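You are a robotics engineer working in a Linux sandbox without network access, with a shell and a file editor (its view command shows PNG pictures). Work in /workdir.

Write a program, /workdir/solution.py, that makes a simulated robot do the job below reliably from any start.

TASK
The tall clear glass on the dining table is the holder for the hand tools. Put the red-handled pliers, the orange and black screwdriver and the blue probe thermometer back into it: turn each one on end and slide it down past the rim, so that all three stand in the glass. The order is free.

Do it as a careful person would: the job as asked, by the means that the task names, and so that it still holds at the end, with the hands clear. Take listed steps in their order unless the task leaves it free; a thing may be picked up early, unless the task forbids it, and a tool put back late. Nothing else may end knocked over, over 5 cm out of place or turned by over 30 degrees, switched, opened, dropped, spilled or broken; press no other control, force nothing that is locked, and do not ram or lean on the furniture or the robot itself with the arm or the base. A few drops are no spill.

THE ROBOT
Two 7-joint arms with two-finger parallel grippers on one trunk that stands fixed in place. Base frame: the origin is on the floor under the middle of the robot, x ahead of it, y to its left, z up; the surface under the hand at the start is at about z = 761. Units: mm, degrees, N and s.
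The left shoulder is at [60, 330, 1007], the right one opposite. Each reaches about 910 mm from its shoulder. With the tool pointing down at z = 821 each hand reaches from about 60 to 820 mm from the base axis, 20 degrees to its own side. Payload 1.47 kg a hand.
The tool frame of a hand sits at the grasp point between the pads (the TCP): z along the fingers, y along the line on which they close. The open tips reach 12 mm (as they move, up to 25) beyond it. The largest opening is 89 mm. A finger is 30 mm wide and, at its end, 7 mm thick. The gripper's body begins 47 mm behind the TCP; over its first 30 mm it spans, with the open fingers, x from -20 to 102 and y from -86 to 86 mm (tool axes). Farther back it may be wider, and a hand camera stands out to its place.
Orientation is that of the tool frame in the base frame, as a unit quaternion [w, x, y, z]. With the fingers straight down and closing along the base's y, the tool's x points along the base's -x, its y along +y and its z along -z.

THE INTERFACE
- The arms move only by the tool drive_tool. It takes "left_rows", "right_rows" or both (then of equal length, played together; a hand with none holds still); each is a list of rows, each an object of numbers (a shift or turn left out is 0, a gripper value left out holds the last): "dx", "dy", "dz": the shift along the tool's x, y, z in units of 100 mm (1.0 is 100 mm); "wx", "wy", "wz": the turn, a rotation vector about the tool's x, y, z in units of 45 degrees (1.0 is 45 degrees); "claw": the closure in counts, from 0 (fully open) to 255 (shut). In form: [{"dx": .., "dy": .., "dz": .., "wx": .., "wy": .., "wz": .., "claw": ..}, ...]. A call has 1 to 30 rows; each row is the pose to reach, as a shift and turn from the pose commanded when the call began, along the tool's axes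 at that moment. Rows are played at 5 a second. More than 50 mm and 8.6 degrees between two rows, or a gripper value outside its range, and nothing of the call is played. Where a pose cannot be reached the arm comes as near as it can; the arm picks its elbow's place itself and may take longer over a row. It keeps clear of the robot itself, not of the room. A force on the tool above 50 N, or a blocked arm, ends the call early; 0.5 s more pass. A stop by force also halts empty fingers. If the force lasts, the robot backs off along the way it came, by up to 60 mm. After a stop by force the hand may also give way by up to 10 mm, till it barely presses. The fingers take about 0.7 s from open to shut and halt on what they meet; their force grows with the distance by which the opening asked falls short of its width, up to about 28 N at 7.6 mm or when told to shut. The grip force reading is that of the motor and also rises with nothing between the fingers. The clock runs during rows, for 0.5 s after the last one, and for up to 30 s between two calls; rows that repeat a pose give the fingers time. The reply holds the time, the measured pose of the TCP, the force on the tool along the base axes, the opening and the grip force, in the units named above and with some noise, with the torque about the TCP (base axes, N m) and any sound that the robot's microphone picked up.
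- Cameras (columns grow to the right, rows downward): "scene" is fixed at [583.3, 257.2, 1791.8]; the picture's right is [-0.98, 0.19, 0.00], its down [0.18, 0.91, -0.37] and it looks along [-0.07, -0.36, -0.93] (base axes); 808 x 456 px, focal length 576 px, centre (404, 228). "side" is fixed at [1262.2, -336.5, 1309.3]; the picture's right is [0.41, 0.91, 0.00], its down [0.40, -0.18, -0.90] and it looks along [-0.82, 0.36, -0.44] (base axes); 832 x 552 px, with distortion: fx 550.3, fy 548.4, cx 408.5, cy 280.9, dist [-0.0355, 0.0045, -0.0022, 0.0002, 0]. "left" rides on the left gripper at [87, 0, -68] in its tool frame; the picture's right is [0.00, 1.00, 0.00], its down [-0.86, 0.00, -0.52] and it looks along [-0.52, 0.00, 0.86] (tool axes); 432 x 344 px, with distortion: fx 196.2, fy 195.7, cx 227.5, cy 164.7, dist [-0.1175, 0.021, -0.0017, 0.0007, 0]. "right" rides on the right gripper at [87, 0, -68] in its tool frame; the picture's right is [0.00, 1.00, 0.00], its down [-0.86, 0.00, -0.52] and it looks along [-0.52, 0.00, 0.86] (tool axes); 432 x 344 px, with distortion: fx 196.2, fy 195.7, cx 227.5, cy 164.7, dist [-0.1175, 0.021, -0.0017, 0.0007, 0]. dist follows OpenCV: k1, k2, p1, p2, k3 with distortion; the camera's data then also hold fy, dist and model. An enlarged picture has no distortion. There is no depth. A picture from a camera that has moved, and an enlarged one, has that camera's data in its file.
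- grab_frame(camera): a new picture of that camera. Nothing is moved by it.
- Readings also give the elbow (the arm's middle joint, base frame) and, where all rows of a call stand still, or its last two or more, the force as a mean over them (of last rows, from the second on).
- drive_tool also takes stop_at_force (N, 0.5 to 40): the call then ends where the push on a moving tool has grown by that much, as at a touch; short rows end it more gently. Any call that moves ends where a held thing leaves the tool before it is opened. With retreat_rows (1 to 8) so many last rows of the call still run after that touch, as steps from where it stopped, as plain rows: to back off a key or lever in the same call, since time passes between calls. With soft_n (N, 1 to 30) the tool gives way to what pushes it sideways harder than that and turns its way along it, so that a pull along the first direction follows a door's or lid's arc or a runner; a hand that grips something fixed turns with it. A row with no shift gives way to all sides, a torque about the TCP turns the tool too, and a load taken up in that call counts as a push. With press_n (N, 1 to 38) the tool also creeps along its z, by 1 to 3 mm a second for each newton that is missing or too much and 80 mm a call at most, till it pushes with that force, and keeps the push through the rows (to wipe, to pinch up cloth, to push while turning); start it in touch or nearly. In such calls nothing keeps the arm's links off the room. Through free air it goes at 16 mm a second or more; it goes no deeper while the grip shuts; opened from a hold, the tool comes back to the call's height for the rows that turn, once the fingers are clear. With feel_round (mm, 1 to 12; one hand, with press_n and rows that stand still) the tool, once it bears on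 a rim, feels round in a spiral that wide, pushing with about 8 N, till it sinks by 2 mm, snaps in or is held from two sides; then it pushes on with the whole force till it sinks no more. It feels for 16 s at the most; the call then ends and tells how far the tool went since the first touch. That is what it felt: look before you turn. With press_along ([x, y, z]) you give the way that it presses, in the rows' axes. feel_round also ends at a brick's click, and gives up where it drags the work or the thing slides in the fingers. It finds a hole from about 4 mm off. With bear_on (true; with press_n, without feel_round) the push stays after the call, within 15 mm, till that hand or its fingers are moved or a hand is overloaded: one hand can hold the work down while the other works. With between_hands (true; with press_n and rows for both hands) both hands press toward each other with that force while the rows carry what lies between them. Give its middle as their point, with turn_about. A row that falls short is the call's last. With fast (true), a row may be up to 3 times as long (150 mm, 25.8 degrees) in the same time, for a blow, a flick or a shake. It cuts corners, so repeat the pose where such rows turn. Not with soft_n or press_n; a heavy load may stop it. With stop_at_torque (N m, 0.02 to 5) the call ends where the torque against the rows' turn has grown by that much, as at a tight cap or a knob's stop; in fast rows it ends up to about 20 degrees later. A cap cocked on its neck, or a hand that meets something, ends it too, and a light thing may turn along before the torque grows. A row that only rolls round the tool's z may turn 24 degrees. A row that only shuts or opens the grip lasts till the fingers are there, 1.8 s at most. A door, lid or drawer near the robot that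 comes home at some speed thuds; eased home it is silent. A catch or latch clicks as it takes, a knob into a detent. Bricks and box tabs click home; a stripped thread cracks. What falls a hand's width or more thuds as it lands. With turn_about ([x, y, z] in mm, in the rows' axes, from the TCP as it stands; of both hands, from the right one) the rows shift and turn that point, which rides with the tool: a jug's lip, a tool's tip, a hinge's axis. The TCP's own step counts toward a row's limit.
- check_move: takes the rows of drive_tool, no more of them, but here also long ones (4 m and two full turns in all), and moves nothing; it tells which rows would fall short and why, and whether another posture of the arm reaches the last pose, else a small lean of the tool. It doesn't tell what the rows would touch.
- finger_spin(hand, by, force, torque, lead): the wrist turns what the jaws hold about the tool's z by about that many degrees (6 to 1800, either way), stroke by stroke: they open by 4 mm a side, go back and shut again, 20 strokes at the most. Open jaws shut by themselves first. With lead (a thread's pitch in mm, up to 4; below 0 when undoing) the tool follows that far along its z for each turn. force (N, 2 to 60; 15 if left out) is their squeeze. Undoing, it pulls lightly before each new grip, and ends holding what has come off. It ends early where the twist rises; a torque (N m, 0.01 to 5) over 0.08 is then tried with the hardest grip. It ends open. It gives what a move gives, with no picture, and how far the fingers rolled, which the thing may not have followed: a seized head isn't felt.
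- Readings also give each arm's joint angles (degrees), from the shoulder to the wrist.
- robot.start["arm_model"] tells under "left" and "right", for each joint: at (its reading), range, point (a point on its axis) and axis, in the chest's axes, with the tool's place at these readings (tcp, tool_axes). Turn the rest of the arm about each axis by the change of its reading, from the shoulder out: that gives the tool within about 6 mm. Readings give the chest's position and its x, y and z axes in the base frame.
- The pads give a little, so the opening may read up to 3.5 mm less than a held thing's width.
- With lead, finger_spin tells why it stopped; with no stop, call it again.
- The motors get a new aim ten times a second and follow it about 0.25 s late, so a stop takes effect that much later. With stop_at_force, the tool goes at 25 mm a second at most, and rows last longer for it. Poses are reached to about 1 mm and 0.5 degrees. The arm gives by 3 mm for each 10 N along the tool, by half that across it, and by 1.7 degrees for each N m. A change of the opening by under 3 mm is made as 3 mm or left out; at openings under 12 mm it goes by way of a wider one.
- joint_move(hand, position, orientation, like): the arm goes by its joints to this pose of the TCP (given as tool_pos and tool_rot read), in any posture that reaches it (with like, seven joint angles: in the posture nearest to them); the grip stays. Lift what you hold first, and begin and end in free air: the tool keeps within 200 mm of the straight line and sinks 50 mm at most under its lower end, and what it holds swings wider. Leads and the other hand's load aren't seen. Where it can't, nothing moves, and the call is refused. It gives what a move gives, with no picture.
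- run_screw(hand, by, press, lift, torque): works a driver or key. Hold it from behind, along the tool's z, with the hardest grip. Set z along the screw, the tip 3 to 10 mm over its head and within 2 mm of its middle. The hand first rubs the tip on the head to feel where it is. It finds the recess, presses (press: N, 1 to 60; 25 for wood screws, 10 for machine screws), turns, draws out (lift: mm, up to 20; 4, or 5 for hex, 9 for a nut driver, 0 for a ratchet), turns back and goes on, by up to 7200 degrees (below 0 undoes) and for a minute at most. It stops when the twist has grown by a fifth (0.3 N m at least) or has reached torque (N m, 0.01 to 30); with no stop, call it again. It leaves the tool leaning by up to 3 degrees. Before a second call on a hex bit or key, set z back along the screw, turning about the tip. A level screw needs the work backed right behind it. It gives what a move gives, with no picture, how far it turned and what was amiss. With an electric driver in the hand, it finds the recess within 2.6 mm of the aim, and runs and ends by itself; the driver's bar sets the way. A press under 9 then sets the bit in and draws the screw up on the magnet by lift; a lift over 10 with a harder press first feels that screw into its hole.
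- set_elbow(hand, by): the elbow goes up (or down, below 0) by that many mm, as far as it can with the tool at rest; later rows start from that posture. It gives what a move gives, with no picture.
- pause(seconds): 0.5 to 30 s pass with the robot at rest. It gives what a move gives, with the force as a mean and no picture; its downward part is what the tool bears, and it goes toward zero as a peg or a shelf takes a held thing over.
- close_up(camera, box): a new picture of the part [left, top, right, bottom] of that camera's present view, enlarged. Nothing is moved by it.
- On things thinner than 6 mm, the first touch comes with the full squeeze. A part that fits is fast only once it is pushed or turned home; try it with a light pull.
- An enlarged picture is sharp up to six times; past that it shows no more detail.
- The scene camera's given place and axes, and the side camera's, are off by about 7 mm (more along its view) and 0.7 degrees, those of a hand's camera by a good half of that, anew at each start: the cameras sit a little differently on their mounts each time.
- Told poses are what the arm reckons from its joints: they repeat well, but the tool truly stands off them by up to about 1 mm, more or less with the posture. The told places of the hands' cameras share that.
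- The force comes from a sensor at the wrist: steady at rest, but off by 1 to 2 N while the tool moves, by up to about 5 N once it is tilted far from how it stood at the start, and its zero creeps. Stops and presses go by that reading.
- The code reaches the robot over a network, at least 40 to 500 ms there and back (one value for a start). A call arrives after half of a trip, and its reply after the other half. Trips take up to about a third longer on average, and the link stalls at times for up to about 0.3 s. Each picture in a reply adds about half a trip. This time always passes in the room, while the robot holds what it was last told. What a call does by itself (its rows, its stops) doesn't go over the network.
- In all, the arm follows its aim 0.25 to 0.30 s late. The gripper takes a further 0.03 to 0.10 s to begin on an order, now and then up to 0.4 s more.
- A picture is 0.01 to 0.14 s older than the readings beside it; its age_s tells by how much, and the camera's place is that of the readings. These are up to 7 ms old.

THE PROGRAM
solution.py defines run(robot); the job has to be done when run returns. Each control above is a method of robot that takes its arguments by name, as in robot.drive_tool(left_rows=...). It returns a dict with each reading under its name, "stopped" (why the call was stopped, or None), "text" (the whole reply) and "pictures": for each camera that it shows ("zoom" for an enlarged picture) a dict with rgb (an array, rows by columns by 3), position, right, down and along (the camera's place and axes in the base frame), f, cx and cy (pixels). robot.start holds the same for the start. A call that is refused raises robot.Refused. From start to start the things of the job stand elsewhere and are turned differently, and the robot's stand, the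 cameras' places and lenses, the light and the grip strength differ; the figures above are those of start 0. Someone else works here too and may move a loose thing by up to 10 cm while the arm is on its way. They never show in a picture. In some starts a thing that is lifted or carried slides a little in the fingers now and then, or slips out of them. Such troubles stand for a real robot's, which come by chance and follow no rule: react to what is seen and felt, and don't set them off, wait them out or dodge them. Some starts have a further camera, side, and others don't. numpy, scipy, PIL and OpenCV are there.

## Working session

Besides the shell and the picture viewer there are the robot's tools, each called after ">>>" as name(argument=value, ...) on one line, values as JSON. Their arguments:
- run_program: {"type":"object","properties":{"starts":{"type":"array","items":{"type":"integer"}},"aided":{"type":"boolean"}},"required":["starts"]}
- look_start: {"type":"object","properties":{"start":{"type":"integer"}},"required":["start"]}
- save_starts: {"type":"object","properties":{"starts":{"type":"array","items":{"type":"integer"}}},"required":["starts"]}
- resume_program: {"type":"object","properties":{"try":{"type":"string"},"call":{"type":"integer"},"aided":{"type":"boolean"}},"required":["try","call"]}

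Start 0 reads:
time_s: 0.0
left_tool_pos: [369.2, 129.9, 1185.3]
left_tool_rot: [0.0, 0.001, 1.0, 0.0]
left_force: [0.0, 0.0, 0.0]
left_torque: [0.0, 0.0, 0.0]
left_width: 88.7
left_finger_force: 0.1
left_joint angles: [52.6, -17.5, -15.1, 97.8, -4.6, 99.1, -142.5]
left_elbow: [46.9, 370.1, 1302.0]
right_tool_pos: [350.7, -174.7, 1223.1]
right_tool_rot: [0.0, 0.0, 1.0, 0.0]
right_force: [0.0, 0.0, 0.0]
right_torque: [0.0, 0.0, 0.0]
right_width: 88.7
right_finger_force: 0.0
right_joint angles: [70.7, -24.7, -27.7, 94.0, -11.8, 107.9, -138.4]
right_elbow: [56.0, -413.9, 1292.9]
chest position: [-0.1, -0.1, 1007.1]
chest axes: [[1.0, -0.0002, 0.0], [0.0002, 1.0, 0.0], [0.0, 0.0, 1.0]]
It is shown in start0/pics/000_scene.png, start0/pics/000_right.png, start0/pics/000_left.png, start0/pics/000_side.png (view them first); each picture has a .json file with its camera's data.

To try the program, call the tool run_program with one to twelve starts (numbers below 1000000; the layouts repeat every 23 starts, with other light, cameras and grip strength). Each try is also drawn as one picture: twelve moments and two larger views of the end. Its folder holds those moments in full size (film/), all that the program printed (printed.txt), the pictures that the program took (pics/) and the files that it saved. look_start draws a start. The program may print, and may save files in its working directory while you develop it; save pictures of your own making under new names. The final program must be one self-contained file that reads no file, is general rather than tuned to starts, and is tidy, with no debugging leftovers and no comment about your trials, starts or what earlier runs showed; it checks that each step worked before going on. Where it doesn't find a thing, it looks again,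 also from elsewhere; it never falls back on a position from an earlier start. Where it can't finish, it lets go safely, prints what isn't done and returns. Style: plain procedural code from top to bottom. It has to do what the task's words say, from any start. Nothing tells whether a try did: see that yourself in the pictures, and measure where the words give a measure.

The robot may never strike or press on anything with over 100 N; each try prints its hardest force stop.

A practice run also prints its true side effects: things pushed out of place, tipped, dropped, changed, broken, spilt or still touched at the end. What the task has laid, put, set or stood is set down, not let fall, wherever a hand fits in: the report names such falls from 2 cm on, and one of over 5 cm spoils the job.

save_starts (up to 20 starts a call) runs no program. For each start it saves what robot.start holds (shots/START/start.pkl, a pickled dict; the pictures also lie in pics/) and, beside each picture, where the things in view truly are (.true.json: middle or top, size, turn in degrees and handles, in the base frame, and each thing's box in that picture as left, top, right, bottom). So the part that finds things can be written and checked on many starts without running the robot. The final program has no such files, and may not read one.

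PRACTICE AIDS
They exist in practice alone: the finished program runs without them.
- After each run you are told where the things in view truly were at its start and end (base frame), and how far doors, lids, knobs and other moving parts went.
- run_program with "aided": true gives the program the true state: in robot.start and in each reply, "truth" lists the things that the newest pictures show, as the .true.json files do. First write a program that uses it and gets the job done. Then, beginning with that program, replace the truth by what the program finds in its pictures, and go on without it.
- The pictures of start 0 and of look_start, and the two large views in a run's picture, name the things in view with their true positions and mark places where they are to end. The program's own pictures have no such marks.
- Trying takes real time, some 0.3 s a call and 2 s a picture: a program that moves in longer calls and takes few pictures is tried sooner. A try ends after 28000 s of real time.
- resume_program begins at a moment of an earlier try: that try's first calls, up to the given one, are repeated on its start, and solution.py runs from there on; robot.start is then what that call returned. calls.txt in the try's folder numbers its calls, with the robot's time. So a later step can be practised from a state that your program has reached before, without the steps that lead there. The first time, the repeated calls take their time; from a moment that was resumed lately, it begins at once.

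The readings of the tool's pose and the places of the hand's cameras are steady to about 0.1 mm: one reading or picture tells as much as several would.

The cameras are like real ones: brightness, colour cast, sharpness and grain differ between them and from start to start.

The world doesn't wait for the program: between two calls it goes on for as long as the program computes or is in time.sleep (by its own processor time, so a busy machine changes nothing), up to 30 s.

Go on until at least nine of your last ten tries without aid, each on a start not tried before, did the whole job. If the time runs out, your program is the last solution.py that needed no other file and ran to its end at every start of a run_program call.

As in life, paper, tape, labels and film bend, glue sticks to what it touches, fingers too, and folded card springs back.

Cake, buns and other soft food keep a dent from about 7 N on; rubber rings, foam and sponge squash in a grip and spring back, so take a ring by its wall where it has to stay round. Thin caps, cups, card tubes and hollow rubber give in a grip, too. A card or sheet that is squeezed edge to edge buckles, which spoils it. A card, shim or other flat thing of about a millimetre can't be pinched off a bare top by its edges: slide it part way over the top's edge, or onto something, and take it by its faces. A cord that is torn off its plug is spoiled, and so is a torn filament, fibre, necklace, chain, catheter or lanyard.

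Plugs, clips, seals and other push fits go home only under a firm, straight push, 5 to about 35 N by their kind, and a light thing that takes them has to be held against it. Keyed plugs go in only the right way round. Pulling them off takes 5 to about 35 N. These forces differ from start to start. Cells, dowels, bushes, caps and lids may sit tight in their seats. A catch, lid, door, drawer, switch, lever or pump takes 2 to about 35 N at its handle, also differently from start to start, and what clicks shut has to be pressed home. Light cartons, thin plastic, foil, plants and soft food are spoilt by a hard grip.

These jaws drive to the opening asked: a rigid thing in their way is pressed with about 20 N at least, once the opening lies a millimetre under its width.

```bash
cd /workdir; ls -laR . | head -50; cat start0/pics/*.json; nproc; free -g; python3 -c "import cv2, scipy, numpy; print(cv2.__version__, scipy.__version__, numpy.__version__)"; pip list 2>/dev/null | head -50
```

```text
.:
total 16
drwxr-xr-x  4 agent agent 4096 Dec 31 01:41 .
drwxr-xr-x 22 root  root  4096 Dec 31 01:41 ..
drwxr-xr-x  2 agent agent 4096 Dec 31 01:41 pics
drwxr-xr-x  3 agent agent 4096 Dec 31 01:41 start0

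./pics:
total 8
drwxr-xr-x 2 agent agent 4096 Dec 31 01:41 .
drwxr-xr-x 4 agent agent 4096 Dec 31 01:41 ..

./start0:
total 12
drwxr-xr-x 3 agent agent 4096 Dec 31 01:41 .
drwxr-xr-x 4 agent agent 4096 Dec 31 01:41 ..
drwxr-xr-x 2 agent agent 4096 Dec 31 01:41 pics

./start0/pics:
total 1692
drwxr-xr-x 2 agent agent   4096 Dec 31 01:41 .
drwxr-xr-x 3 agent agent   4096 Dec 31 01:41 ..
-rw-r--r-- 1 agent agent    268 Jan  1  1970 000_left.json
-rw-r--r-- 1 agent agent 220191 Jan  1  1970 000_left.png
-rw-r--r-- 1 agent agent    274 Jan  1  1970 000_right.json
-rw-r--r-- 1 agent agent 205911 Jan  1  1970 000_right.png
-rw-r--r-- 1 agent agent    196 Jan  1  1970 000_scene.json
-rw-r--r-- 1 agent agent 575912 Jan  1  1970 000_scene.png
-rw-r--r-- 1 agent agent    276 Jan  1  1970 000_side.json
-rw-r--r-- 1 agent agent 698782 Jan  1  1970 000_side.png
{"position": [282.0, 130.8, 1253.3], "right": [-0.0008, 1.0, -0.0001], "down": [0.856, 0.0007, 0.517], "along": [0.517, 0.0003, -0.856], "f": 196.2, "cx": 227.5, "cy": 164.7, "fy": 195.7, "dist": [-0.1175, 0.021, -0.0017, 0.0007, 0], "model": "radial", "age_s": 0.027}{"position": [263.8, -173.5, 1290.2], "right": [-0.0008, 1.0, -0.0012], "down": [0.8559, 0.0013, 0.5172], "along": [0.5172, -0.0006, -0.8559], "f": 196.2, "cx": 227.5, "cy": 164.7, "fy": 195.7, "dist": [-0.1175, 0.021, -0.0017, 0.0007, 0], "model": "radial", "age_s": 0.045}{"position": [583.3, 257.2, 1791.8], "right": [-0.9817, 0.1904, 0.0], "down": [0.1769, 0.9122, -0.3696], "along": [-0.0704, -0.3628, -0.9292], "f": 575.6, "cx": 404.0, "cy": 228.0, "age_s": 0.035}{"position": [1262.2, -336.5, 1309.3], "right": [0.4053, 0.9142, 0.0], "down": [0.4025, -0.1784, -0.8978], "along": [-0.8208, 0.3639, -0.4403], "f": 550.3, "cx": 408.5, "cy": 280.9, "fy": 548.4, "dist":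 [-0.0355, 0.0045, -0.0022, 0.0002, 0], "model": "radial", "age_s": 0.027}2
               total        used        free      shared  buff/cache   available
Mem:               3           0           3           0           0           3
Swap:              0           0           0
4.12.0 1.16.1 2.3.5
```

View /workdir/start0/pics/000_scene.png

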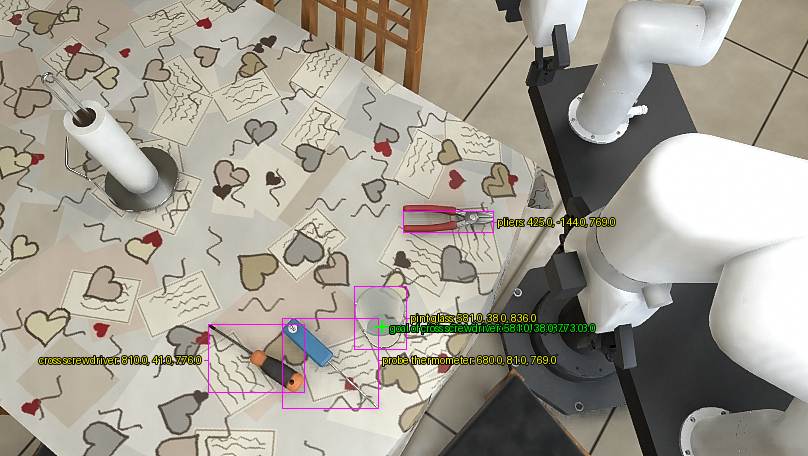

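View /workdir/start0/pics/000_side.png

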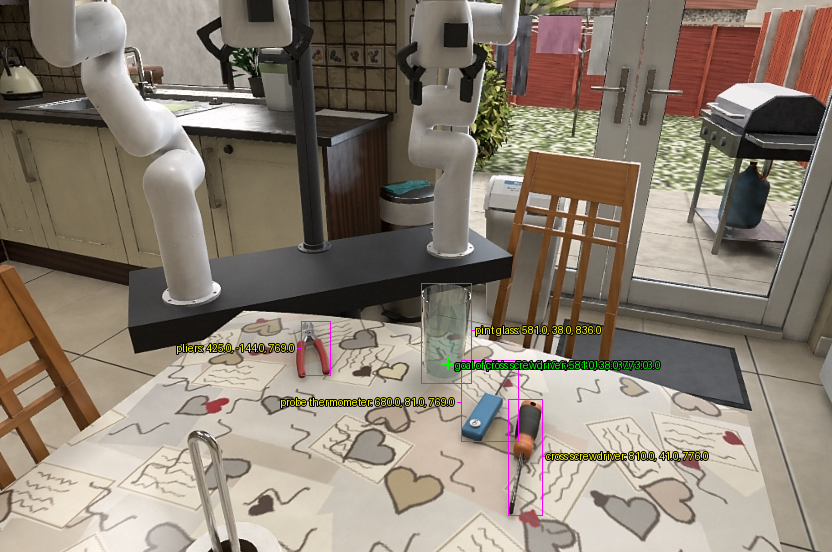

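View /workdir/start0/pics/000_left.png

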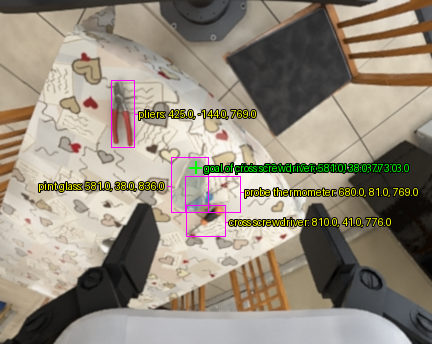

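View /workdir/start0/pics/000_right.png

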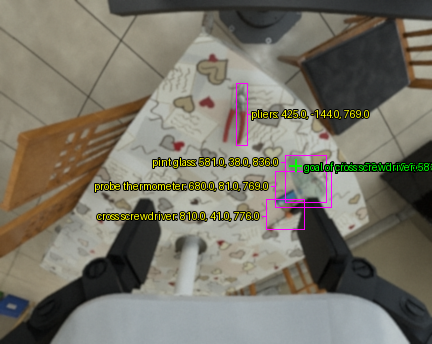

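>>> save_starts(starts=[0,1,2,3,4,5,6,7,8,9,10,11,12,13,14,15,16,17,18,19])

```text
shots/0: start.pkl, pics/000_scene.true.json, pics/000_right.true.json, pics/000_left.true.json, pics/000_side.true.json
shots/1: start.pkl, pics/000_scene.true.json, pics/000_right.true.json, pics/000_left.true.json, pics/000_side.true.json
shots/2: start.pkl, pics/000_scene.true.json, pics/000_right.true.json, pics/000_left.true.json, pics/000_side.true.json
shots/3: start.pkl, pics/000_scene.true.json, pics/000_right.true.json, pics/000_left.true.json, pics/000_side.true.json
shots/4: start.pkl, pics/000_scene.true.json, pics/000_right.true.json, pics/000_left.true.json, pics/000_side.true.json
shots/5: start.pkl, pics/000_scene.true.json, pics/000_right.true.json, pics/000_left.true.json, pics/000_side.true.json
shots/6: start.pkl, pics/000_scene.true.json, pics/000_right.true.json, pics/000_left.true.json, pics/000_side.true.json
shots/7: start.pkl, pics/000_scene.true.json, pics/000_right.true.json, pics/000_left.true.json, pics/000_side.true.json
shots/8: start.pkl, pics/000_scene.true.json, pics/000_right.true.json, pics/000_left.true.json, pics/000_side.true.json
shots/9: start.pkl, pics/000_scene.true.json, pics/000_right.true.json, pics/000_left.true.json, pics/000_side.true.json
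shots/10: start.pkl, pics/000_scene.true.json, pics/000_right.true.json, pics/000_left.true.json, pics/000_side.true.json
shots/11: start.pkl, pics/000_scene.true.json, pics/000_right.true.json, pics/000_left.true.json, pics/000_side.true.json
shots/12: start.pkl, pics/000_scene.true.json, pics/000_right.true.json, pics/000_left.true.json, pics/000_side.true.json
shots/13: start.pkl, pics/000_scene.true.json, pics/000_right.true.json, pics/000_left.true.json, pics/000_side.true.json
shots/14: start.pkl, pics/000_scene.true.json, pics/000_right.true.json, pics/000_left.true.json, pics/000_side.true.json
shots/15: start.pkl, pics/000_scene.true.json, pics/000_right.true.json, pics/000_left.true.json, pics/000_side.true.json
shots/16: start.pkl, pics/000_scene.true.json, pics/000_right.true.json, pics/000_left.true.json, pics/000_side.true.json
shots/17: start.pkl, pics/000_scene.true.json, pics/000_right.true.json, pics/000_left.true.json, pics/000_side.true.json
shots/18: start.pkl, pics/000_scene.true.json, pics/000_right.true.json, pics/000_left.true.json, pics/000_side.true.json
shots/19: start.pkl, pics/000_scene.true.json, pics/000_right.true.json, pics/000_left.true.json, pics/000_side.true.json
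```

>>> save_starts(starts=[20,21,22,23,24,25,26,27,28,29,30,31,32,33,34,35,36,37,38,39])

```text
shots/20: start.pkl, pics/000_scene.true.json, pics/000_right.true.json, pics/000_left.true.json, pics/000_side.true.json
shots/21: start.pkl, pics/000_scene.true.json, pics/000_right.true.json, pics/000_left.true.json, pics/000_side.true.json
shots/22: start.pkl, pics/000_scene.true.json, pics/000_right.true.json, pics/000_left.true.json, pics/000_side.true.json
shots/23: start.pkl, pics/000_scene.true.json, pics/000_right.true.json, pics/000_left.true.json, pics/000_side.true.json
shots/24: start.pkl, pics/000_scene.true.json, pics/000_right.true.json, pics/000_left.true.json, pics/000_side.true.json
shots/25: start.pkl, pics/000_scene.true.json, pics/000_right.true.json, pics/000_left.true.json, pics/000_side.true.json
shots/26: start.pkl, pics/000_scene.true.json, pics/000_right.true.json, pics/000_left.true.json, pics/000_side.true.json
shots/27: start.pkl, pics/000_scene.true.json, pics/000_right.true.json, pics/000_left.true.json, pics/000_side.true.json
shots/28: start.pkl, pics/000_scene.true.json, pics/000_right.true.json, pics/000_left.true.json, pics/000_side.true.json
shots/29: start.pkl, pics/000_scene.true.json, pics/000_right.true.json, pics/000_left.true.json, pics/000_side.true.json
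shots/30: start.pkl, pics/000_scene.true.json, pics/000_right.true.json, pics/000_left.true.json, pics/000_side.true.json
shots/31: start.pkl, pics/000_scene.true.json, pics/000_right.true.json, pics/000_left.true.json, pics/000_side.true.json
shots/32: start.pkl, pics/000_scene.true.json, pics/000_right.true.json, pics/000_left.true.json, pics/000_side.true.json
shots/33: start.pkl, pics/000_scene.true.json, pics/000_right.true.json, pics/000_left.true.json, pics/000_side.true.json
shots/34: start.pkl, pics/000_scene.true.json, pics/000_right.true.json, pics/000_left.true.json, pics/000_side.true.json
shots/35: start.pkl, pics/000_scene.true.json, pics/000_right.true.json, pics/000_left.true.json, pics/000_side.true.json
shots/36: start.pkl, pics/000_scene.true.json, pics/000_right.true.json, pics/000_left.true.json, pics/000_side.true.json
shots/37: start.pkl, pics/000_scene.true.json, pics/000_right.true.json, pics/000_left.true.json, pics/000_side.true.json
shots/38: start.pkl, pics/000_scene.true.json, pics/000_right.true.json, pics/000_left.true.json, pics/000_side.true.json
shots/39: start.pkl, pics/000_scene.true.json, pics/000_right.true.json, pics/000_left.true.json, pics/000_side.true.json
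```

```bash
cd /workdir; ls shots/0 shots/0/pics; cat shots/0/pics/000_scene.true.json; echo; python3 -c "
import pickle, pprint
d=pickle.load(open('shots/0/start.pkl','rb'))
for k,v in d.items():
    if k=='pictures':
        for c,p in v.items(): print(c,{a:(b if a!='rgb' else b.shape) for a,b in p.items()})
    else: print(k, ':', v)
"
```

```text
shots/0:
pics
start.pkl

shots/0/pics:
000_left.json
000_left.png
000_left.true.json
000_right.json
000_right.png
000_right.true.json
000_scene.json
000_scene.png
000_scene.true.json
000_side.json
000_side.png
000_side.true.json
{"time_s": 0.0, "things": [{"name": "probe thermometer", "centre": [680.0, 81.0, 769.0], "size": [215.0, 32.0, 16.0], "yaw": 128.0, "tilt": 0, "foot_top_z": [761.0, 777.0], "box": [282, 318, 378, 408]}, {"name": "pint glass", "centre": [581.0, 38.0, 836.0], "size": [80.0, 76.0, 150.0], "yaw": 141.0, "tilt": 0, "foot_top_z": [761.0, 911.0], "box": [354, 286, 406, 349]}, {"name": "pliers", "centre": [425.0, -144.0, 769.0], "size": [173.0, 40.0, 16.0], "yaw": 169.0, "tilt": 1, "foot_top_z": [759.0, 778.0], "handles": [[463.0, -159.0, 768.0]], "box": [403, 211, 493, 232]}, {"name": "cross screwdriver", "centre": [810.0, 41.0, 776.0], "size": [204.0, 34.0, 31.0], "yaw": -42.0, "tilt": 0, "foot_top_z": [761.0, 792.0], "handles": [[768.0, 79.0, 776.0]], "box": [208, 324, 304, 392]}]}
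stopped : None
text : time_s: 0.0
left_tool_pos: [369.2, 129.9, 1185.3]
left_tool_rot: [0.0, 0.001, 1.0, 0.0]
left_force: [0.0, 0.0, 0.0]
left_torque: [0.0, 0.0, 0.0]
left_width: 88.7
left_finger_force: 0.1
left_joint angles: [52.6, -17.5, -15.1, 97.8, -4.6, 99.1, -142.5]
left_elbow: [46.9, 370.1, 1302.0]
right_tool_pos: [350.7, -174.7, 1223.1]
right_tool_rot: [0.0, 0.0, 1.0, 0.0]
right_force: [0.0, 0.0, 0.0]
right_torque: [0.0, 0.0, 0.0]
right_width: 88.7
right_finger_force: 0.0
right_joint angles: [70.7, -24.7, -27.7, 94.0, -11.8, 107.9, -138.4]
right_elbow: [56.0, -413.9, 1292.9]
chest position: [-0.1, -0.1, 1007.1]
chest axes: [[1.0, -0.0002, 0.0], [0.0002, 1.0, 0.0], [0.0, 0.0, 1.0]]
time_s : 0.0
left_tool_pos : [369.2, 129.9, 1185.3]
left_tool_rot : [0.0, 0.001, 1.0, 0.0]
left_force : [0.0, 0.0, 0.0]
left_torque : [0.0, 0.0, 0.0]
left_width : 88.7
left_finger_force : 0.1
left_joint angles : [52.6, -17.5, -15.1, 97.8, -4.6, 99.1, -142.5]
left_elbow : [46.9, 370.1, 1302.0]
right_tool_pos : [350.7, -174.7, 1223.1]
right_tool_rot : [0.0, 0.0, 1.0, 0.0]
right_force : [0.0, 0.0, 0.0]
right_torque : [0.0, 0.0, 0.0]
right_width : 88.7
right_finger_force : 0.0
right_joint angles : [70.7, -24.7, -27.7, 94.0, -11.8, 107.9, -138.4]
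right_elbow : [56.0, -413.9, 1292.9]
chest position : [-0.1, -0.1, 1007.1]
chest axes : [[1.0, -0.0002, 0.0], [0.0002, 1.0, 0.0], [0.0, 0.0, 1.0]]
scene {'position': array([ 583.3,  257.2, 1791.8]), 'right': array([-0.9817,  0.1904,  0.    ]), 'down': array([ 0.1769,  0.9122, -0.3696]), 'along': array([-0.0704, -0.3628, -0.9292]), 'f': 575.6, 'cx': 404.0, 'cy': 228.0, 'age_s': 0.035, 'rgb': (456, 808, 3)}
right {'position': array([ 263.8, -173.5, 1290.2]), 'right': array([-8.0e-04,  1.0e+00, -1.2e-03]), 'down': array([0.8559, 0.0013, 0.5172]), 'along': array([ 5.172e-01, -6.000e-04, -8.559e-01]), 'f': 196.2, 'cx': 227.5, 'cy': 164.7, 'fy': 195.7, 'dist': array([-0.1175,  0.021 , -0.0017,  0.0007,  0.    ]), 'model': 'radial', 'age_s': 0.045, 'rgb': (344, 432, 3)}
left {'position': array([ 282. ,  130.8, 1253.3]), 'right': array([-8.e-04,  1.e+00, -1.e-04]), 'down': array([8.56e-01, 7.00e-04, 5.17e-01]), 'along': array([ 5.17e-01,  3.00e-04, -8.56e-01]), 'f': 196.2, 'cx': 227.5, 'cy': 164.7, 'fy': 195.7, 'dist': array([-0.1175,  0.021 , -0.0017,  0.0007,  0.    ]), 'model': 'radial', 'age_s': 0.027, 'rgb': (344, 432, 3)}
side {'position': array([1262.2, -336.5, 1309.3]), 'right': array([0.4053, 0.9142, 0.    ]), 'down': array([ 0.4025, -0.1784, -0.8978]), 'along': array([-0.8208,  0.3639, -0.4403]), 'f': 550.3, 'cx': 408.5, 'cy': 280.9, 'fy': 548.4, 'dist': array([-0.0355,  0.0045, -0.0022,  0.0002,  0.    ]), 'model': 'radial', 'age_s': 0.027, 'rgb': (552, 832, 3)}
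arm_model : {'left': {'at': [52.65, -17.52, -15.07, 97.84, -4.55, 99.08, -142.52], 'range': [[-175.0, 175.0], [-116.0, 118.0], [-175.0, 175.0], [-3.0, 181.0], [-175.0, 175.0], [-95.0, 178.0], [-175.0, 175.0]], 'point': [[60.0, 330.0, 0.0], [60.0, 330.0, 0.0], [6.5, 400.1, 279.4], [46.7, 370.0, 294.7], [309.0, 176.3, 425.0], [309.0, 176.3, 425.0], [369.3, 130.0, 328.0]], 'axis': [[0.0, 0.0, -1.0], [0.7949, 0.6067, 0.0], [0.1826, -0.2392, -0.9536], [0.6171, 0.783, -0.0783], [-0.7832, 0.6015, -0.1579], [0.6091, 0.7931, 0.0001], [-0.0001, -0.0001, 1.0]], 'slides': [False, False, False, False, False, False, False], 'tcp': [369.3, 130.0, 178.2], 'tool_axes': [[-1.0, 0.0007, -0.0001], [0.0007, 1.0, 0.0001], [0.0001, 0.0001, -1.0]]}, 'right': {'at': [70.69, -24.72, -27.68, 93.98, -11.84, 107.85, -138.44], 'range': [[-175.0, 175.0], [-116.0, 118.0], [-175.0, 175.0], [-3.0, 181.0], [-175.0, 175.0], [-95.0, 178.0], [-175.0, 175.0]], 'point': [[60.0, -330.0, 0.0], [60.0, -330.0, 0.0], [19.5, -445.6, 266.2], [56.5, -413.8, 285.6], [293.5, -224.8, 462.8], [293.5, -224.8, 462.8], [350.5, -174.5, 365.8]], 'axis': [[0.0, 0.0, 1.0], [-0.9438, 0.3306, 0.0], [-0.1383, -0.3947, 0.9084], [-0.6962, 0.6911, 0.1943], [0.7123, 0.6314, 0.3064], [-0.6631, 0.7485, -0.001], [0.0006, -0.0009, -1.0]], 'slides': [False, False, False, False, False, False, False], 'tcp': [350.6, -174.6, 216.0], 'tool_axes': [[-1.0, 0.0004, -0.0006], [0.0004, 1.0, -0.0009], [0.0006, -0.0009, -1.0]]}}
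```

```bash
cd /workdir; cat > tab.py <<'E'
import json,pickle,glob,numpy as np
for s in range(40):
    d=pickle.load(open(f'shots/{s}/start.pkl','rb'))
    th={}
    for f in glob.glob(f'shots/{s}/pics/*.true.json'):
        for t in json.load(open(f))['things']: th[t['name']]=t
    print(s, list(d['pictures']), 'L',d['left_tool_pos'],'R',d['right_tool_pos'], 'scene',d['pictures']['scene']['position'],d['pictures']['scene']['f'],d['pictures']['scene']['rgb'].shape,d['pictures']['left']['f'],d['pictures']['left']['rgb'].shape, d['chest position'])
    for n in sorted(th): t=th[n]; print('    ',n,t['centre'],t['size'],t['yaw'],t['tilt'],t['foot_top_z'],t.get('handles'))
E
python3 tab.py | head -130
python3 - <<'E'
import cv2,numpy as np
ims=[cv2.resize(cv2.imread(f'/workdir/shots/{s}/pics/000_scene.png'),(606,342)) for s in range(24)]
for k in range(2):
    cv2.imwrite(f'/workdir/m{k}.png',np.vstack([np.hstack(ims[k*12+r*3:k*12+r*3+3]) for r in range(4)]))
E
```

```text
0 ['scene', 'right', 'left', 'side'] L [369.2, 129.9, 1185.3] R [350.7, -174.7, 1223.1] scene [ 583.3  257.2 1791.8] 575.6 (456, 808, 3) 196.2 (344, 432, 3) [-0.1, -0.1, 1007.1]
     cross screwdriver [810.0, 41.0, 776.0] [204.0, 34.0, 31.0] -42.0 0 [761.0, 792.0] [[768.0, 79.0, 776.0]]
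     pint glass [581.0, 38.0, 836.0] [80.0, 76.0, 150.0] 141.0 0 [761.0, 911.0] None
     pliers [425.0, -144.0, 769.0] [173.0, 40.0, 16.0] 169.0 1 [759.0, 778.0] [[463.0, -159.0, 768.0]]
     probe thermometer [680.0, 81.0, 769.0] [215.0, 32.0, 16.0] 128.0 0 [761.0, 777.0] None
1 ['scene', 'right', 'left', 'side'] L [345.4, 184.0, 1153.2] R [379.3, -97.6, 1225.5] scene [ 653.9  276.9 1761.7] 512.6 (456, 808, 3) 196.2 (344, 432, 3) [-0.1, -0.0, 1007.0]
     cross screwdriver [681.0, 104.0, 776.0] [204.0, 34.0, 31.0] 45.0 0 [761.0, 792.0] [[641.0, 64.0, 776.0]]
     pint glass [739.0, 39.0, 836.0] [80.0, 76.0, 150.0] -125.0 0 [761.0, 911.0] None
     pliers [449.0, -74.0, 769.0] [173.0, 40.0, 16.0] -124.0 1 [759.0, 778.0] [[478.0, -44.0, 768.0]]
     probe thermometer [630.0, 153.0, 769.0] [215.0, 32.0, 16.0] 50.0 0 [761.0, 777.0] NoneTraceback (most recent call last):
  File "/workdir/tab.py", line 8, in <module>
    for n in sorted(th): t=th[n]; print('    ',n,t['centre'],t['size'],t['yaw'],t['tilt'],t['foot_top_z'],t.get('handles'))
                                                             ~^^^^^^^^
KeyError: 'size'
```

View /workdir/m0.png

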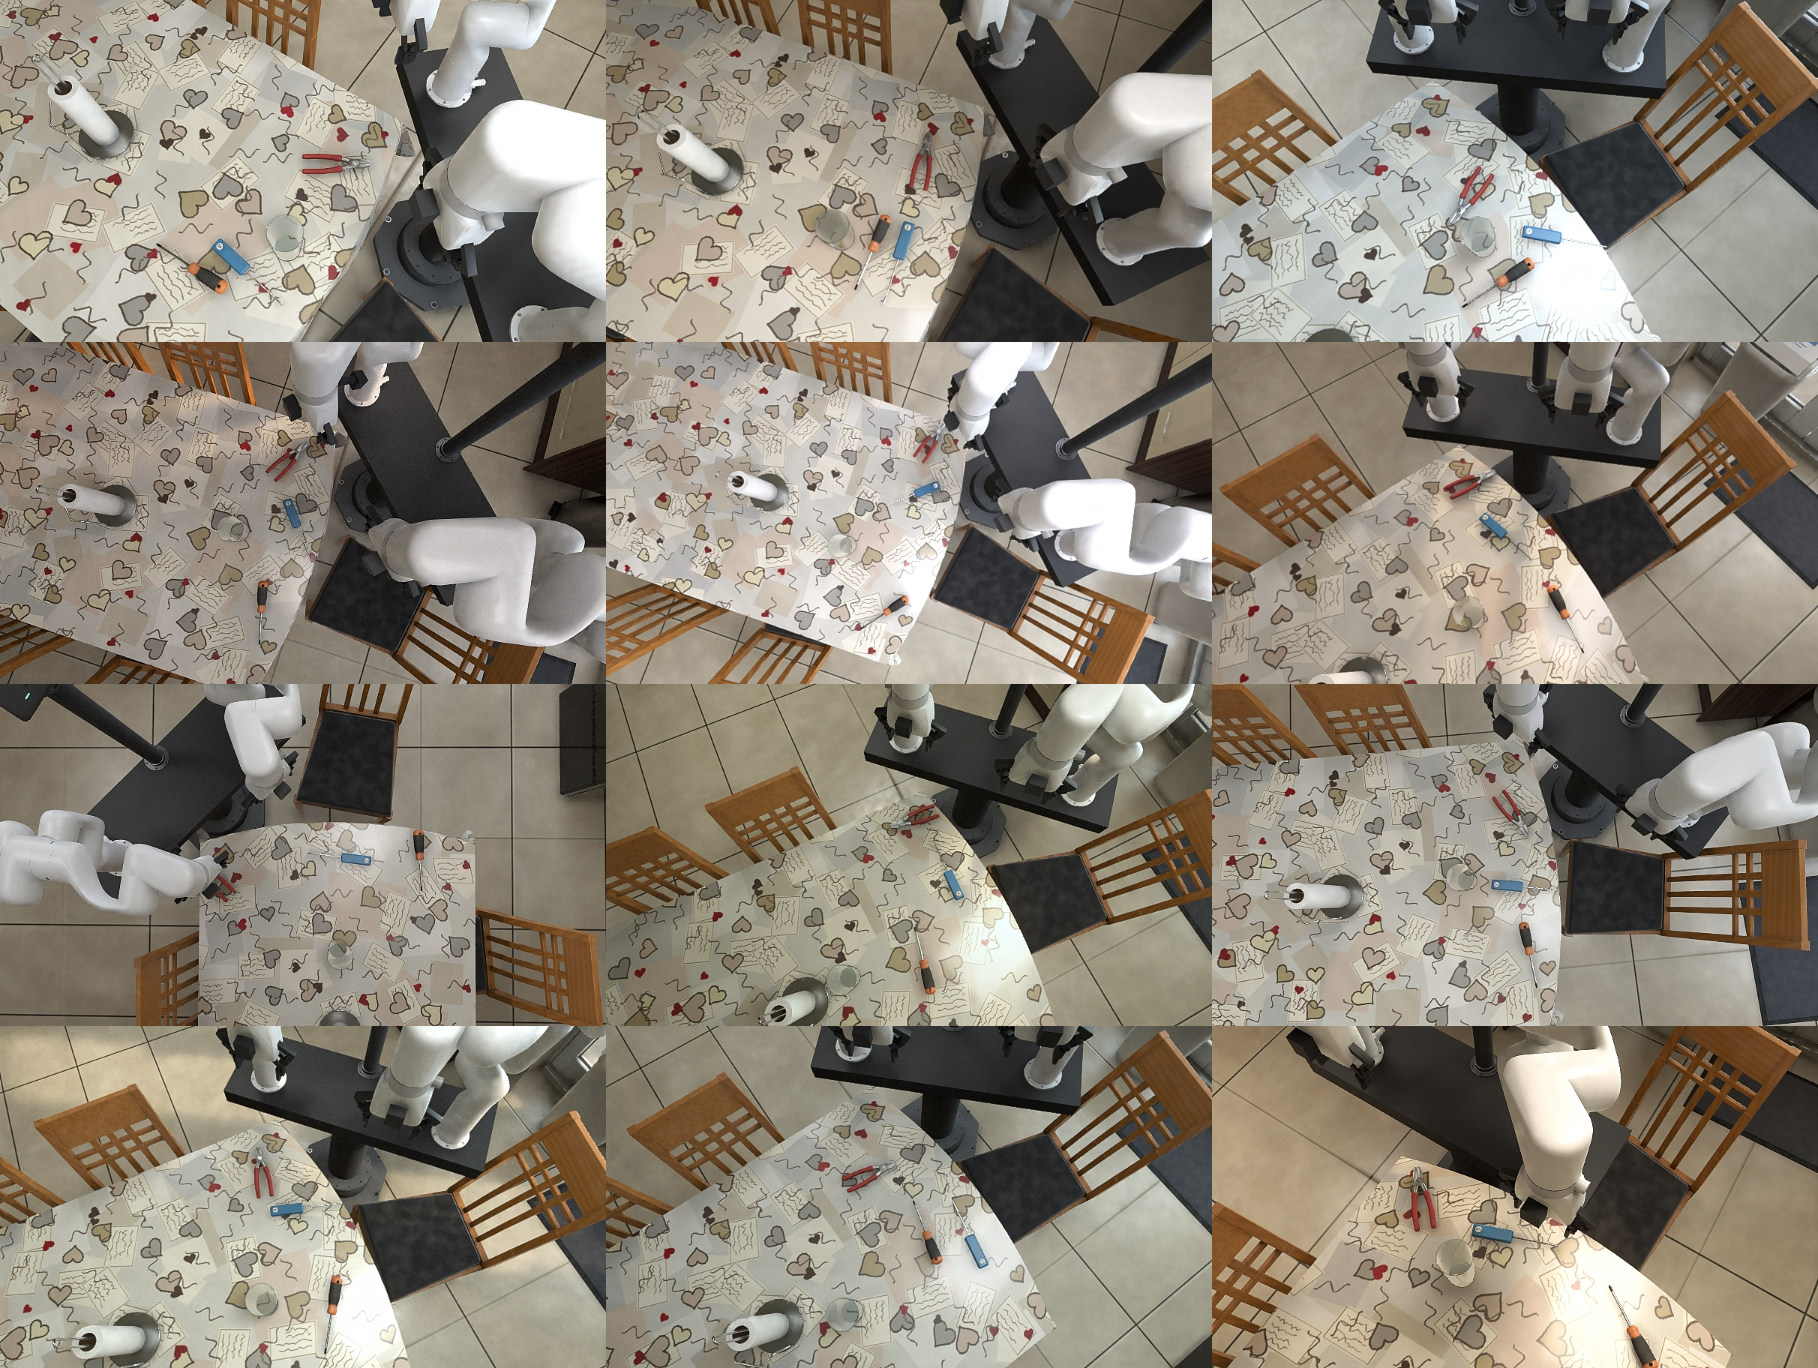

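View /workdir/m1.png

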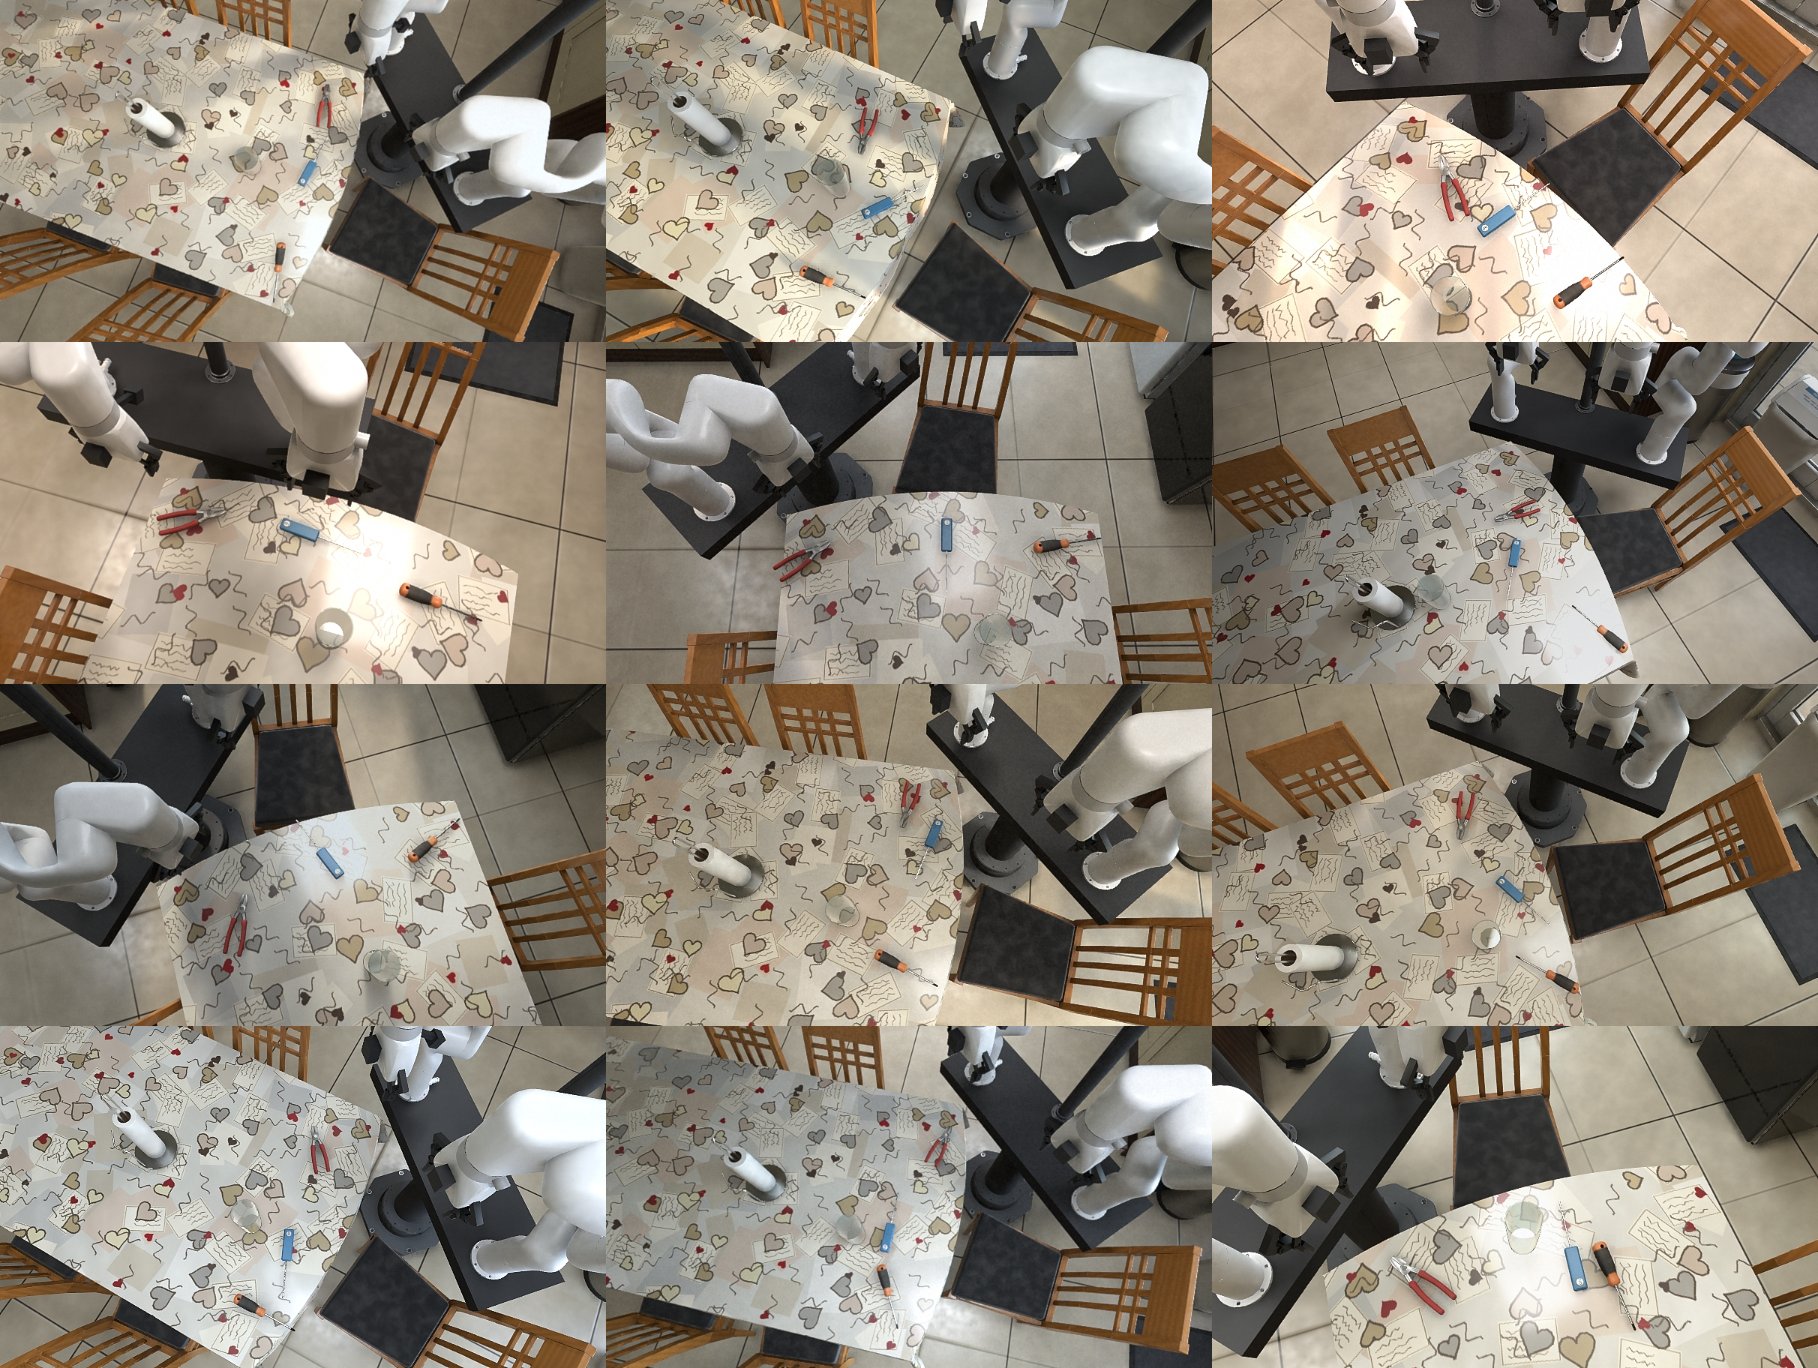

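```bash
cd /workdir; cat > tab.py <<'E'
import json,pickle,glob,numpy as np
for s in range(25):
    d=pickle.load(open(f'shots/{s}/start.pkl','rb'))
    th={}
    for f in glob.glob(f'shots/{s}/pics/*.true.json'):
        for t in json.load(open(f))['things']: th[t['name']]=t
    print(s, 'side' in d['pictures'], 'scene',d['pictures']['scene']['position'],d['pictures']['scene']['f'],d['pictures']['left']['f'],d['pictures']['left']['rgb'].shape)
    for n in sorted(th):
        t=th[n]
        if 'size' in t: print('    ',n[:8],t['centre'],t['yaw'],t['tilt'] or '', t['size'] if s in(0,5,24) else '')
        else: print('    ',t)
E
python3 tab.py
```

```text
0 True scene [ 583.3  257.2 1791.8] 575.6 196.2 (344, 432, 3)
     cross sc [810.0, 41.0, 776.0] -42.0  [204.0, 34.0, 31.0]
     pint gla [581.0, 38.0, 836.0] 141.0  [80.0, 76.0, 150.0]
     pliers [425.0, -144.0, 769.0] 169.0 1 [173.0, 40.0, 16.0]
     probe th [680.0, 81.0, 769.0] 128.0  [215.0, 32.0, 16.0]
1 True scene [ 653.9  276.9 1761.7] 512.6 196.2 (344, 432, 3)
     cross sc [681.0, 104.0, 776.0] 45.0  
     pint gla [739.0, 39.0, 836.0] -125.0  
     pliers [449.0, -74.0, 769.0] -124.0 1 
     probe th [630.0, 153.0, 769.0] 50.0  
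     {'name': 'probe thermometer button', 'centre': [571.0, 83.0, 779.0], 'handles': [[571.0, 83.0, 782.0]], 'moves': 'slides', 'axis': [0.0, 0.0, -1.0], 'now': -0.0, 'shut_open': [0.0, 3.0]}
2 True scene [ 843.8   91.8 1773.1] 532.1 196.2 (344, 432, 3)
     cross sc [784.0, 30.0, 776.0] -51.0  
     pint gla [692.0, -20.0, 836.0] 167.0  
     pliers [565.0, -80.0, 769.0] -25.0 1 
     probe th [655.0, 184.0, 769.0] 86.0  
3 True scene [ 493.1   71.3 1883.7] 446.4 196.2 (344, 432, 3)
     cross sc [716.0, 194.0, 776.0] 60.0  
     pint gla [663.0, -75.0, 836.0] -132.0  
     pliers [404.0, -209.0, 769.0] -163.0 1 
     probe th [487.0, 9.0, 769.0] 84.0  
     {'name': 'probe thermometer button', 'centre': [478.0, -82.0, 779.0], 'handles': [[478.0, -82.0, 782.0]], 'moves': 'slides', 'axis': [0.0, 0.0, -1.0], 'now': -0.0, 'shut_open': [0.0, 3.0]}
4 True scene [ 612.4   39.6 1954.9] 426.0 196.2 (344, 432, 3)
     cross sc [803.0, 245.0, 776.0] 7.0  
     pint gla [817.0, -36.0, 836.0] 146.0  
     pliers [362.0, -244.0, 769.0] -151.0 1 
     probe th [519.0, -98.0, 769.0] -4.0  
     {'name': 'probe thermometer button', 'centre': [428.0, -91.0, 779.0], 'handles': [[428.0, -91.0, 782.0]], 'moves': 'slides', 'axis': [0.0, 0.0, -1.0], 'now': -0.0, 'shut_open': [0.0, 3.0], 'box': [150, 107, 157, 114]}
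5 True scene [ 867.3   67.5 1837.8] 487.3 196.2 (344, 432, 3)
     cross sc [744.0, 189.0, 776.0] 34.0  [204.0, 34.0, 31.0]
     pint gla [779.0, -75.0, 836.0] -107.0  [80.0, 76.0, 150.0]
     pliers [362.0, -160.0, 769.0] 126.0 1 [173.0, 40.0, 16.0]
     probe th [528.0, -20.0, 769.0] 56.0  [215.0, 32.0, 16.0]
     {'name': 'probe thermometer button', 'centre': [477.0, -96.0, 779.0], 'handles': [[477.0, -96.0, 782.0]], 'moves': 'slides', 'axis': [0.0, 0.0, -1.0], 'now': -0.0, 'shut_open': [0.0, 3.0], 'box': [145, 127, 151, 133]}
6 True scene [ 557.3  119.  2329.6] 626.4 196.2 (344, 432, 3)
     cross sc [782.0, 387.0, 776.0] -41.0  
     pint gla [799.0, -13.0, 836.0] 90.0  
     pliers [340.0, -142.0, 769.0] -179.0 1 
     probe th [585.0, 205.0, 769.0] -142.0  
7 True scene [ 813.1  -60.3 1897.4] 464.8 196.2 (344, 432, 3)
     cross sc [801.0, -15.0, 776.0] -147.0  
     pint gla [923.0, -207.0, 836.0] -10.0  
     pliers [362.0, -197.0, 769.0] -49.0 1 
     probe th [503.0, -32.0, 769.0] -138.0  
     {'name': 'probe thermometer button', 'centre': [571.0, 30.0, 779.0], 'handles': [[571.0, 30.0, 782.0]], 'moves': 'slides', 'axis': [0.0, 0.0, -1.0], 'now': -0.0, 'shut_open': [0.0, 3.0]}
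8 True scene [ 648.7   86.9 1869.5] 454.0 196.2 (344, 432, 3)
     cross sc [752.0, 234.0, 776.0] 52.0  
     pint gla [701.0, -68.0, 836.0] 37.0  
     pliers [448.0, -95.0, 769.0] 75.0 1 
     probe th [600.0, 89.0, 769.0] 125.0  
9 True scene [ 819.4   89.7 1816.6] 482.5 196.2 (344, 432, 3)
     cross sc [753.0, 139.0, 776.0] 10.0  
     pint gla [787.0, -39.0, 836.0] 107.0  
     pliers [417.0, -199.0, 769.0] -150.0 1 
     probe th [485.0, -35.0, 769.0] 117.0  
     {'name': 'probe thermometer button', 'centre': [527.0, -116.0, 779.0], 'handles': [[527.0, -116.0, 782.0]], 'moves': 'slides', 'axis': [0.0, 0.0, -1.0], 'now': -0.0, 'shut_open': [0.0, 3.0], 'box': [135, 153, 141, 159]}
10 True scene [ 845.9   14.2 1820.3] 474.6 196.2 (344, 432, 3)
     cross sc [670.0, 19.0, 776.0] -149.0  
     pint gla [927.0, -148.0, 836.0] -129.0  
     pliers [527.0, -172.0, 769.0] 125.0 1 
     probe th [654.0, 144.0, 769.0] -147.0  
11 True scene [ 605.6  552.1 1856.8] 626.4 196.2 (344, 432, 3)
     cross sc [344.0, 693.0, 776.0] -125.0  
     pint gla [448.0, 303.0, 836.0] 20.0  
     pliers [339.0, 112.0, 769.0] -136.0 1 
     probe th [306.0, 363.0, 769.0] 111.0  
     {'name': 'probe thermometer button', 'centre': [339.0, 278.0, 779.0], 'handles': [[339.0, 278.0, 782.0]], 'moves': 'slides', 'axis': [0.0, 0.0, -1.0], 'now': -0.0, 'shut_open': [0.0, 3.0], 'box': [142, 87, 151, 96]}
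12 True scene [ 690.9  188.7 1935.1] 429.7 196.2 (344, 432, 3)
     cross sc [829.0, 300.0, 776.0] 58.0  
     pint gla [761.0, -81.0, 836.0] -1.0  
     pliers [410.0, -175.0, 769.0] -121.0 1 
     probe th [543.0, -6.0, 769.0] -144.0  
13 True scene [ 630.3  324.1 1813.5] 461.3 196.2 (344, 432, 3)
     cross sc [828.0, 227.0, 776.0] 140.0  
     pint gla [738.0, -49.0, 836.0] 62.0  
     pliers [611.0, -217.0, 769.0] 61.0 1 
     probe th [587.0, 45.0, 769.0] -171.0  
14 True scene [ 794.6   29.3 1810.2] 563.5 196.2 (344, 432, 3)
     cross sc [728.0, 212.0, 776.0] 119.0  
     pint gla [749.0, -100.0, 836.0] -81.0  
     pliers [474.0, -106.0, 769.0] -165.0 1 
     probe th [541.0, 47.0, 769.0] 122.0  
15 True scene [ 702.1  487.  1895.3] 626.4 196.2 (344, 432, 3)
     cross sc [404.0, 741.0, 776.0] 85.0  
     pint gla [546.0, 508.0, 836.0] 138.0  
     pliers [371.0, 99.0, 769.0] 120.0 1 
     probe th [323.0, 425.0, 769.0] 85.0  
     {'name': 'probe thermometer button', 'centre': [315.0, 333.0, 779.0], 'handles': [[315.0, 333.0, 782.0]], 'moves': 'slides', 'axis': [0.0, 0.0, -1.0], 'now': -0.0, 'shut_open': [0.0, 3.0], 'box': [182, 52, 190, 59]}
16 True scene [ 777.  -219.8 1972.3] 571.8 196.2 (344, 432, 3)
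     cross sc [902.0, 312.0, 776.0] 54.0  
     pint gla [899.0, -41.0, 836.0] -155.0  
     pliers [399.0, -256.0, 769.0] 78.0 1 
     probe th [675.0, 42.0, 769.0] -47.0  
17 True scene [1059.9  118.1 1852.6] 436.4 196.2 (344, 432, 3)
     cross sc [825.0, 290.0, 776.0] -111.0  
     pint gla [921.0, -212.0, 836.0] 59.0  
     pliers [529.0, -97.0, 769.0] -47.0 1 
     probe th [743.0, -29.0, 769.0] 12.0  
18 True scene [ 667.6 -163.4 1934.8] 545.7 196.2 (344, 432, 3)
     cross sc [868.0, 278.0, 776.0] 68.0  
     pint gla [870.0, -122.0, 836.0] 86.0  
     pliers [493.0, -212.0, 769.0] 108.0 1 
     probe th [578.0, 89.0, 769.0] 156.0  
19 True scene [ 734.9  193.9 1831.6] 464.9 196.2 (344, 432, 3)
     cross sc [747.0, 195.0, 776.0] 116.0  
     pint gla [795.0, -33.0, 836.0] -17.0  
     pliers [431.0, -232.0, 769.0] 40.0 1 
     probe th [471.0, -61.0, 769.0] 31.0  
     {'name': 'probe thermometer button', 'centre': [393.0, -108.0, 779.0], 'handles': [[393.0, -108.0, 782.0]], 'moves': 'slides', 'axis': [0.0, 0.0, -1.0], 'now': -0.0, 'shut_open': [0.0, 3.0], 'box': [123, 101, 129, 108]}
20 True scene [ 812.1  187.6 1883.9] 478.1 196.2 (344, 432, 3)
     cross sc [813.0, 290.0, 776.0] -93.0  
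     pint gla [789.0, 96.0, 836.0] -25.0  
     pliers [466.0, -163.0, 769.0] 17.0 1 
     probe th [647.0, 145.0, 769.0] 72.0  
21 True scene [ 675.8  261.  1847.5] 457.7 196.2 (344, 432, 3)
     cross sc [786.0, 276.0, 776.0] 135.0  
     pint gla [754.0, -1.0, 836.0] 53.0  
     pliers [465.0, -182.0, 769.0] -98.0 1 
     probe th [685.0, 153.0, 769.0] 68.0  
22 True scene [ 782.4  259.5 1858.4] 431.1 196.2 (344, 432, 3)
     cross sc [831.0, 220.0, 776.0] 75.0  
     pint gla [823.0, -8.0, 836.0] -51.0  
     pliers [388.0, -128.0, 769.0] -150.0 1 
     probe th [696.0, 14.0, 769.0] -134.0  
23 True scene [ 718.7 -263.8 1804.1] 626.4 196.2 (344, 432, 3)
     cross sc [810.0, 41.0, 776.0] -42.0  
     pint gla [581.0, 38.0, 836.0] 141.0  
     pliers [425.0, -144.0, 769.0] 169.0 1 
     probe th [680.0, 81.0, 769.0] 128.0  
24 True scene [ 787.3  -65.2 1760.7] 553.6 196.2 (344, 432, 3)
     cross sc [681.0, 104.0, 776.0] 45.0  [204.0, 34.0, 31.0]
     pint gla [739.0, 39.0, 836.0] -125.0  [80.0, 76.0, 150.0]
     pliers [449.0, -74.0, 769.0] -124.0 1 [173.0, 40.0, 16.0]
     probe th [630.0, 153.0, 769.0] 50.0  [215.0, 32.0, 16.0]
```

```bash
cd /workdir; cat > solution.py <<'E'
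import numpy as np, pickle, json
def run(robot):
    st=robot.start
    print(json.dumps(st['truth']))
    out=[]
    def proj(p,X):
        d=np.array(X)-p['position']
        return p['cx']+p['f']*d@p['right']/(d@p['along']), p['cy']+p['f']*d@p['down']/(d@p['along'])
    things=st['truth']['things'] if isinstance(st['truth'],dict) and 'things' in st['truth'] else st['truth']
    T={'glass':[581,38,836],'pl':[425,-144,769],'th':[680,81,769],'sc':[810,41,776]}
    for cam in ('scene','side'):
        for n,X in T.items():
            u,v=proj(st['pictures'][cam],X)
            r=robot.close_up(camera=cam,box=[int(u-70),int(v-70),int(u+70),int(v+70)])
            z=r['pictures']['zoom']; out.append((cam,n,z))
            print(cam,n,[int(u-70),int(v-70)],z['rgb'].shape,z['f'],z['cx'],z['cy'],z['along'],list(r.keys()))
    print(r['text'])
    for box in ([0,0,432,344],[150,120,270,240],[100,60,160,160],[0,0,100,100],[180,150,220,190]):
        r=robot.close_up(camera='left',box=box)
        z=r['pictures']['zoom']; out.append(('left',box,z))
        print(box,{k:(v if k!='rgb' else v.shape) for k,v in z.items()})
    r=robot.check_move(left_rows=[{'dx':-3.0},{'dx':-6.0,'dz':3}])
    print(r)
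    r=robot.drive_tool(left_rows=[{'dx':-0.3},{'dx':-0.6}])
    print(r['text'], r.keys(), r['pictures'].keys())
    r=robot.grab_frame(camera='left')
    print(r['text'], r.keys(), r['pictures'].keys())
    pickle.dump(out,open('zooms.pkl','wb'))
E
```

```text
(no output)
```

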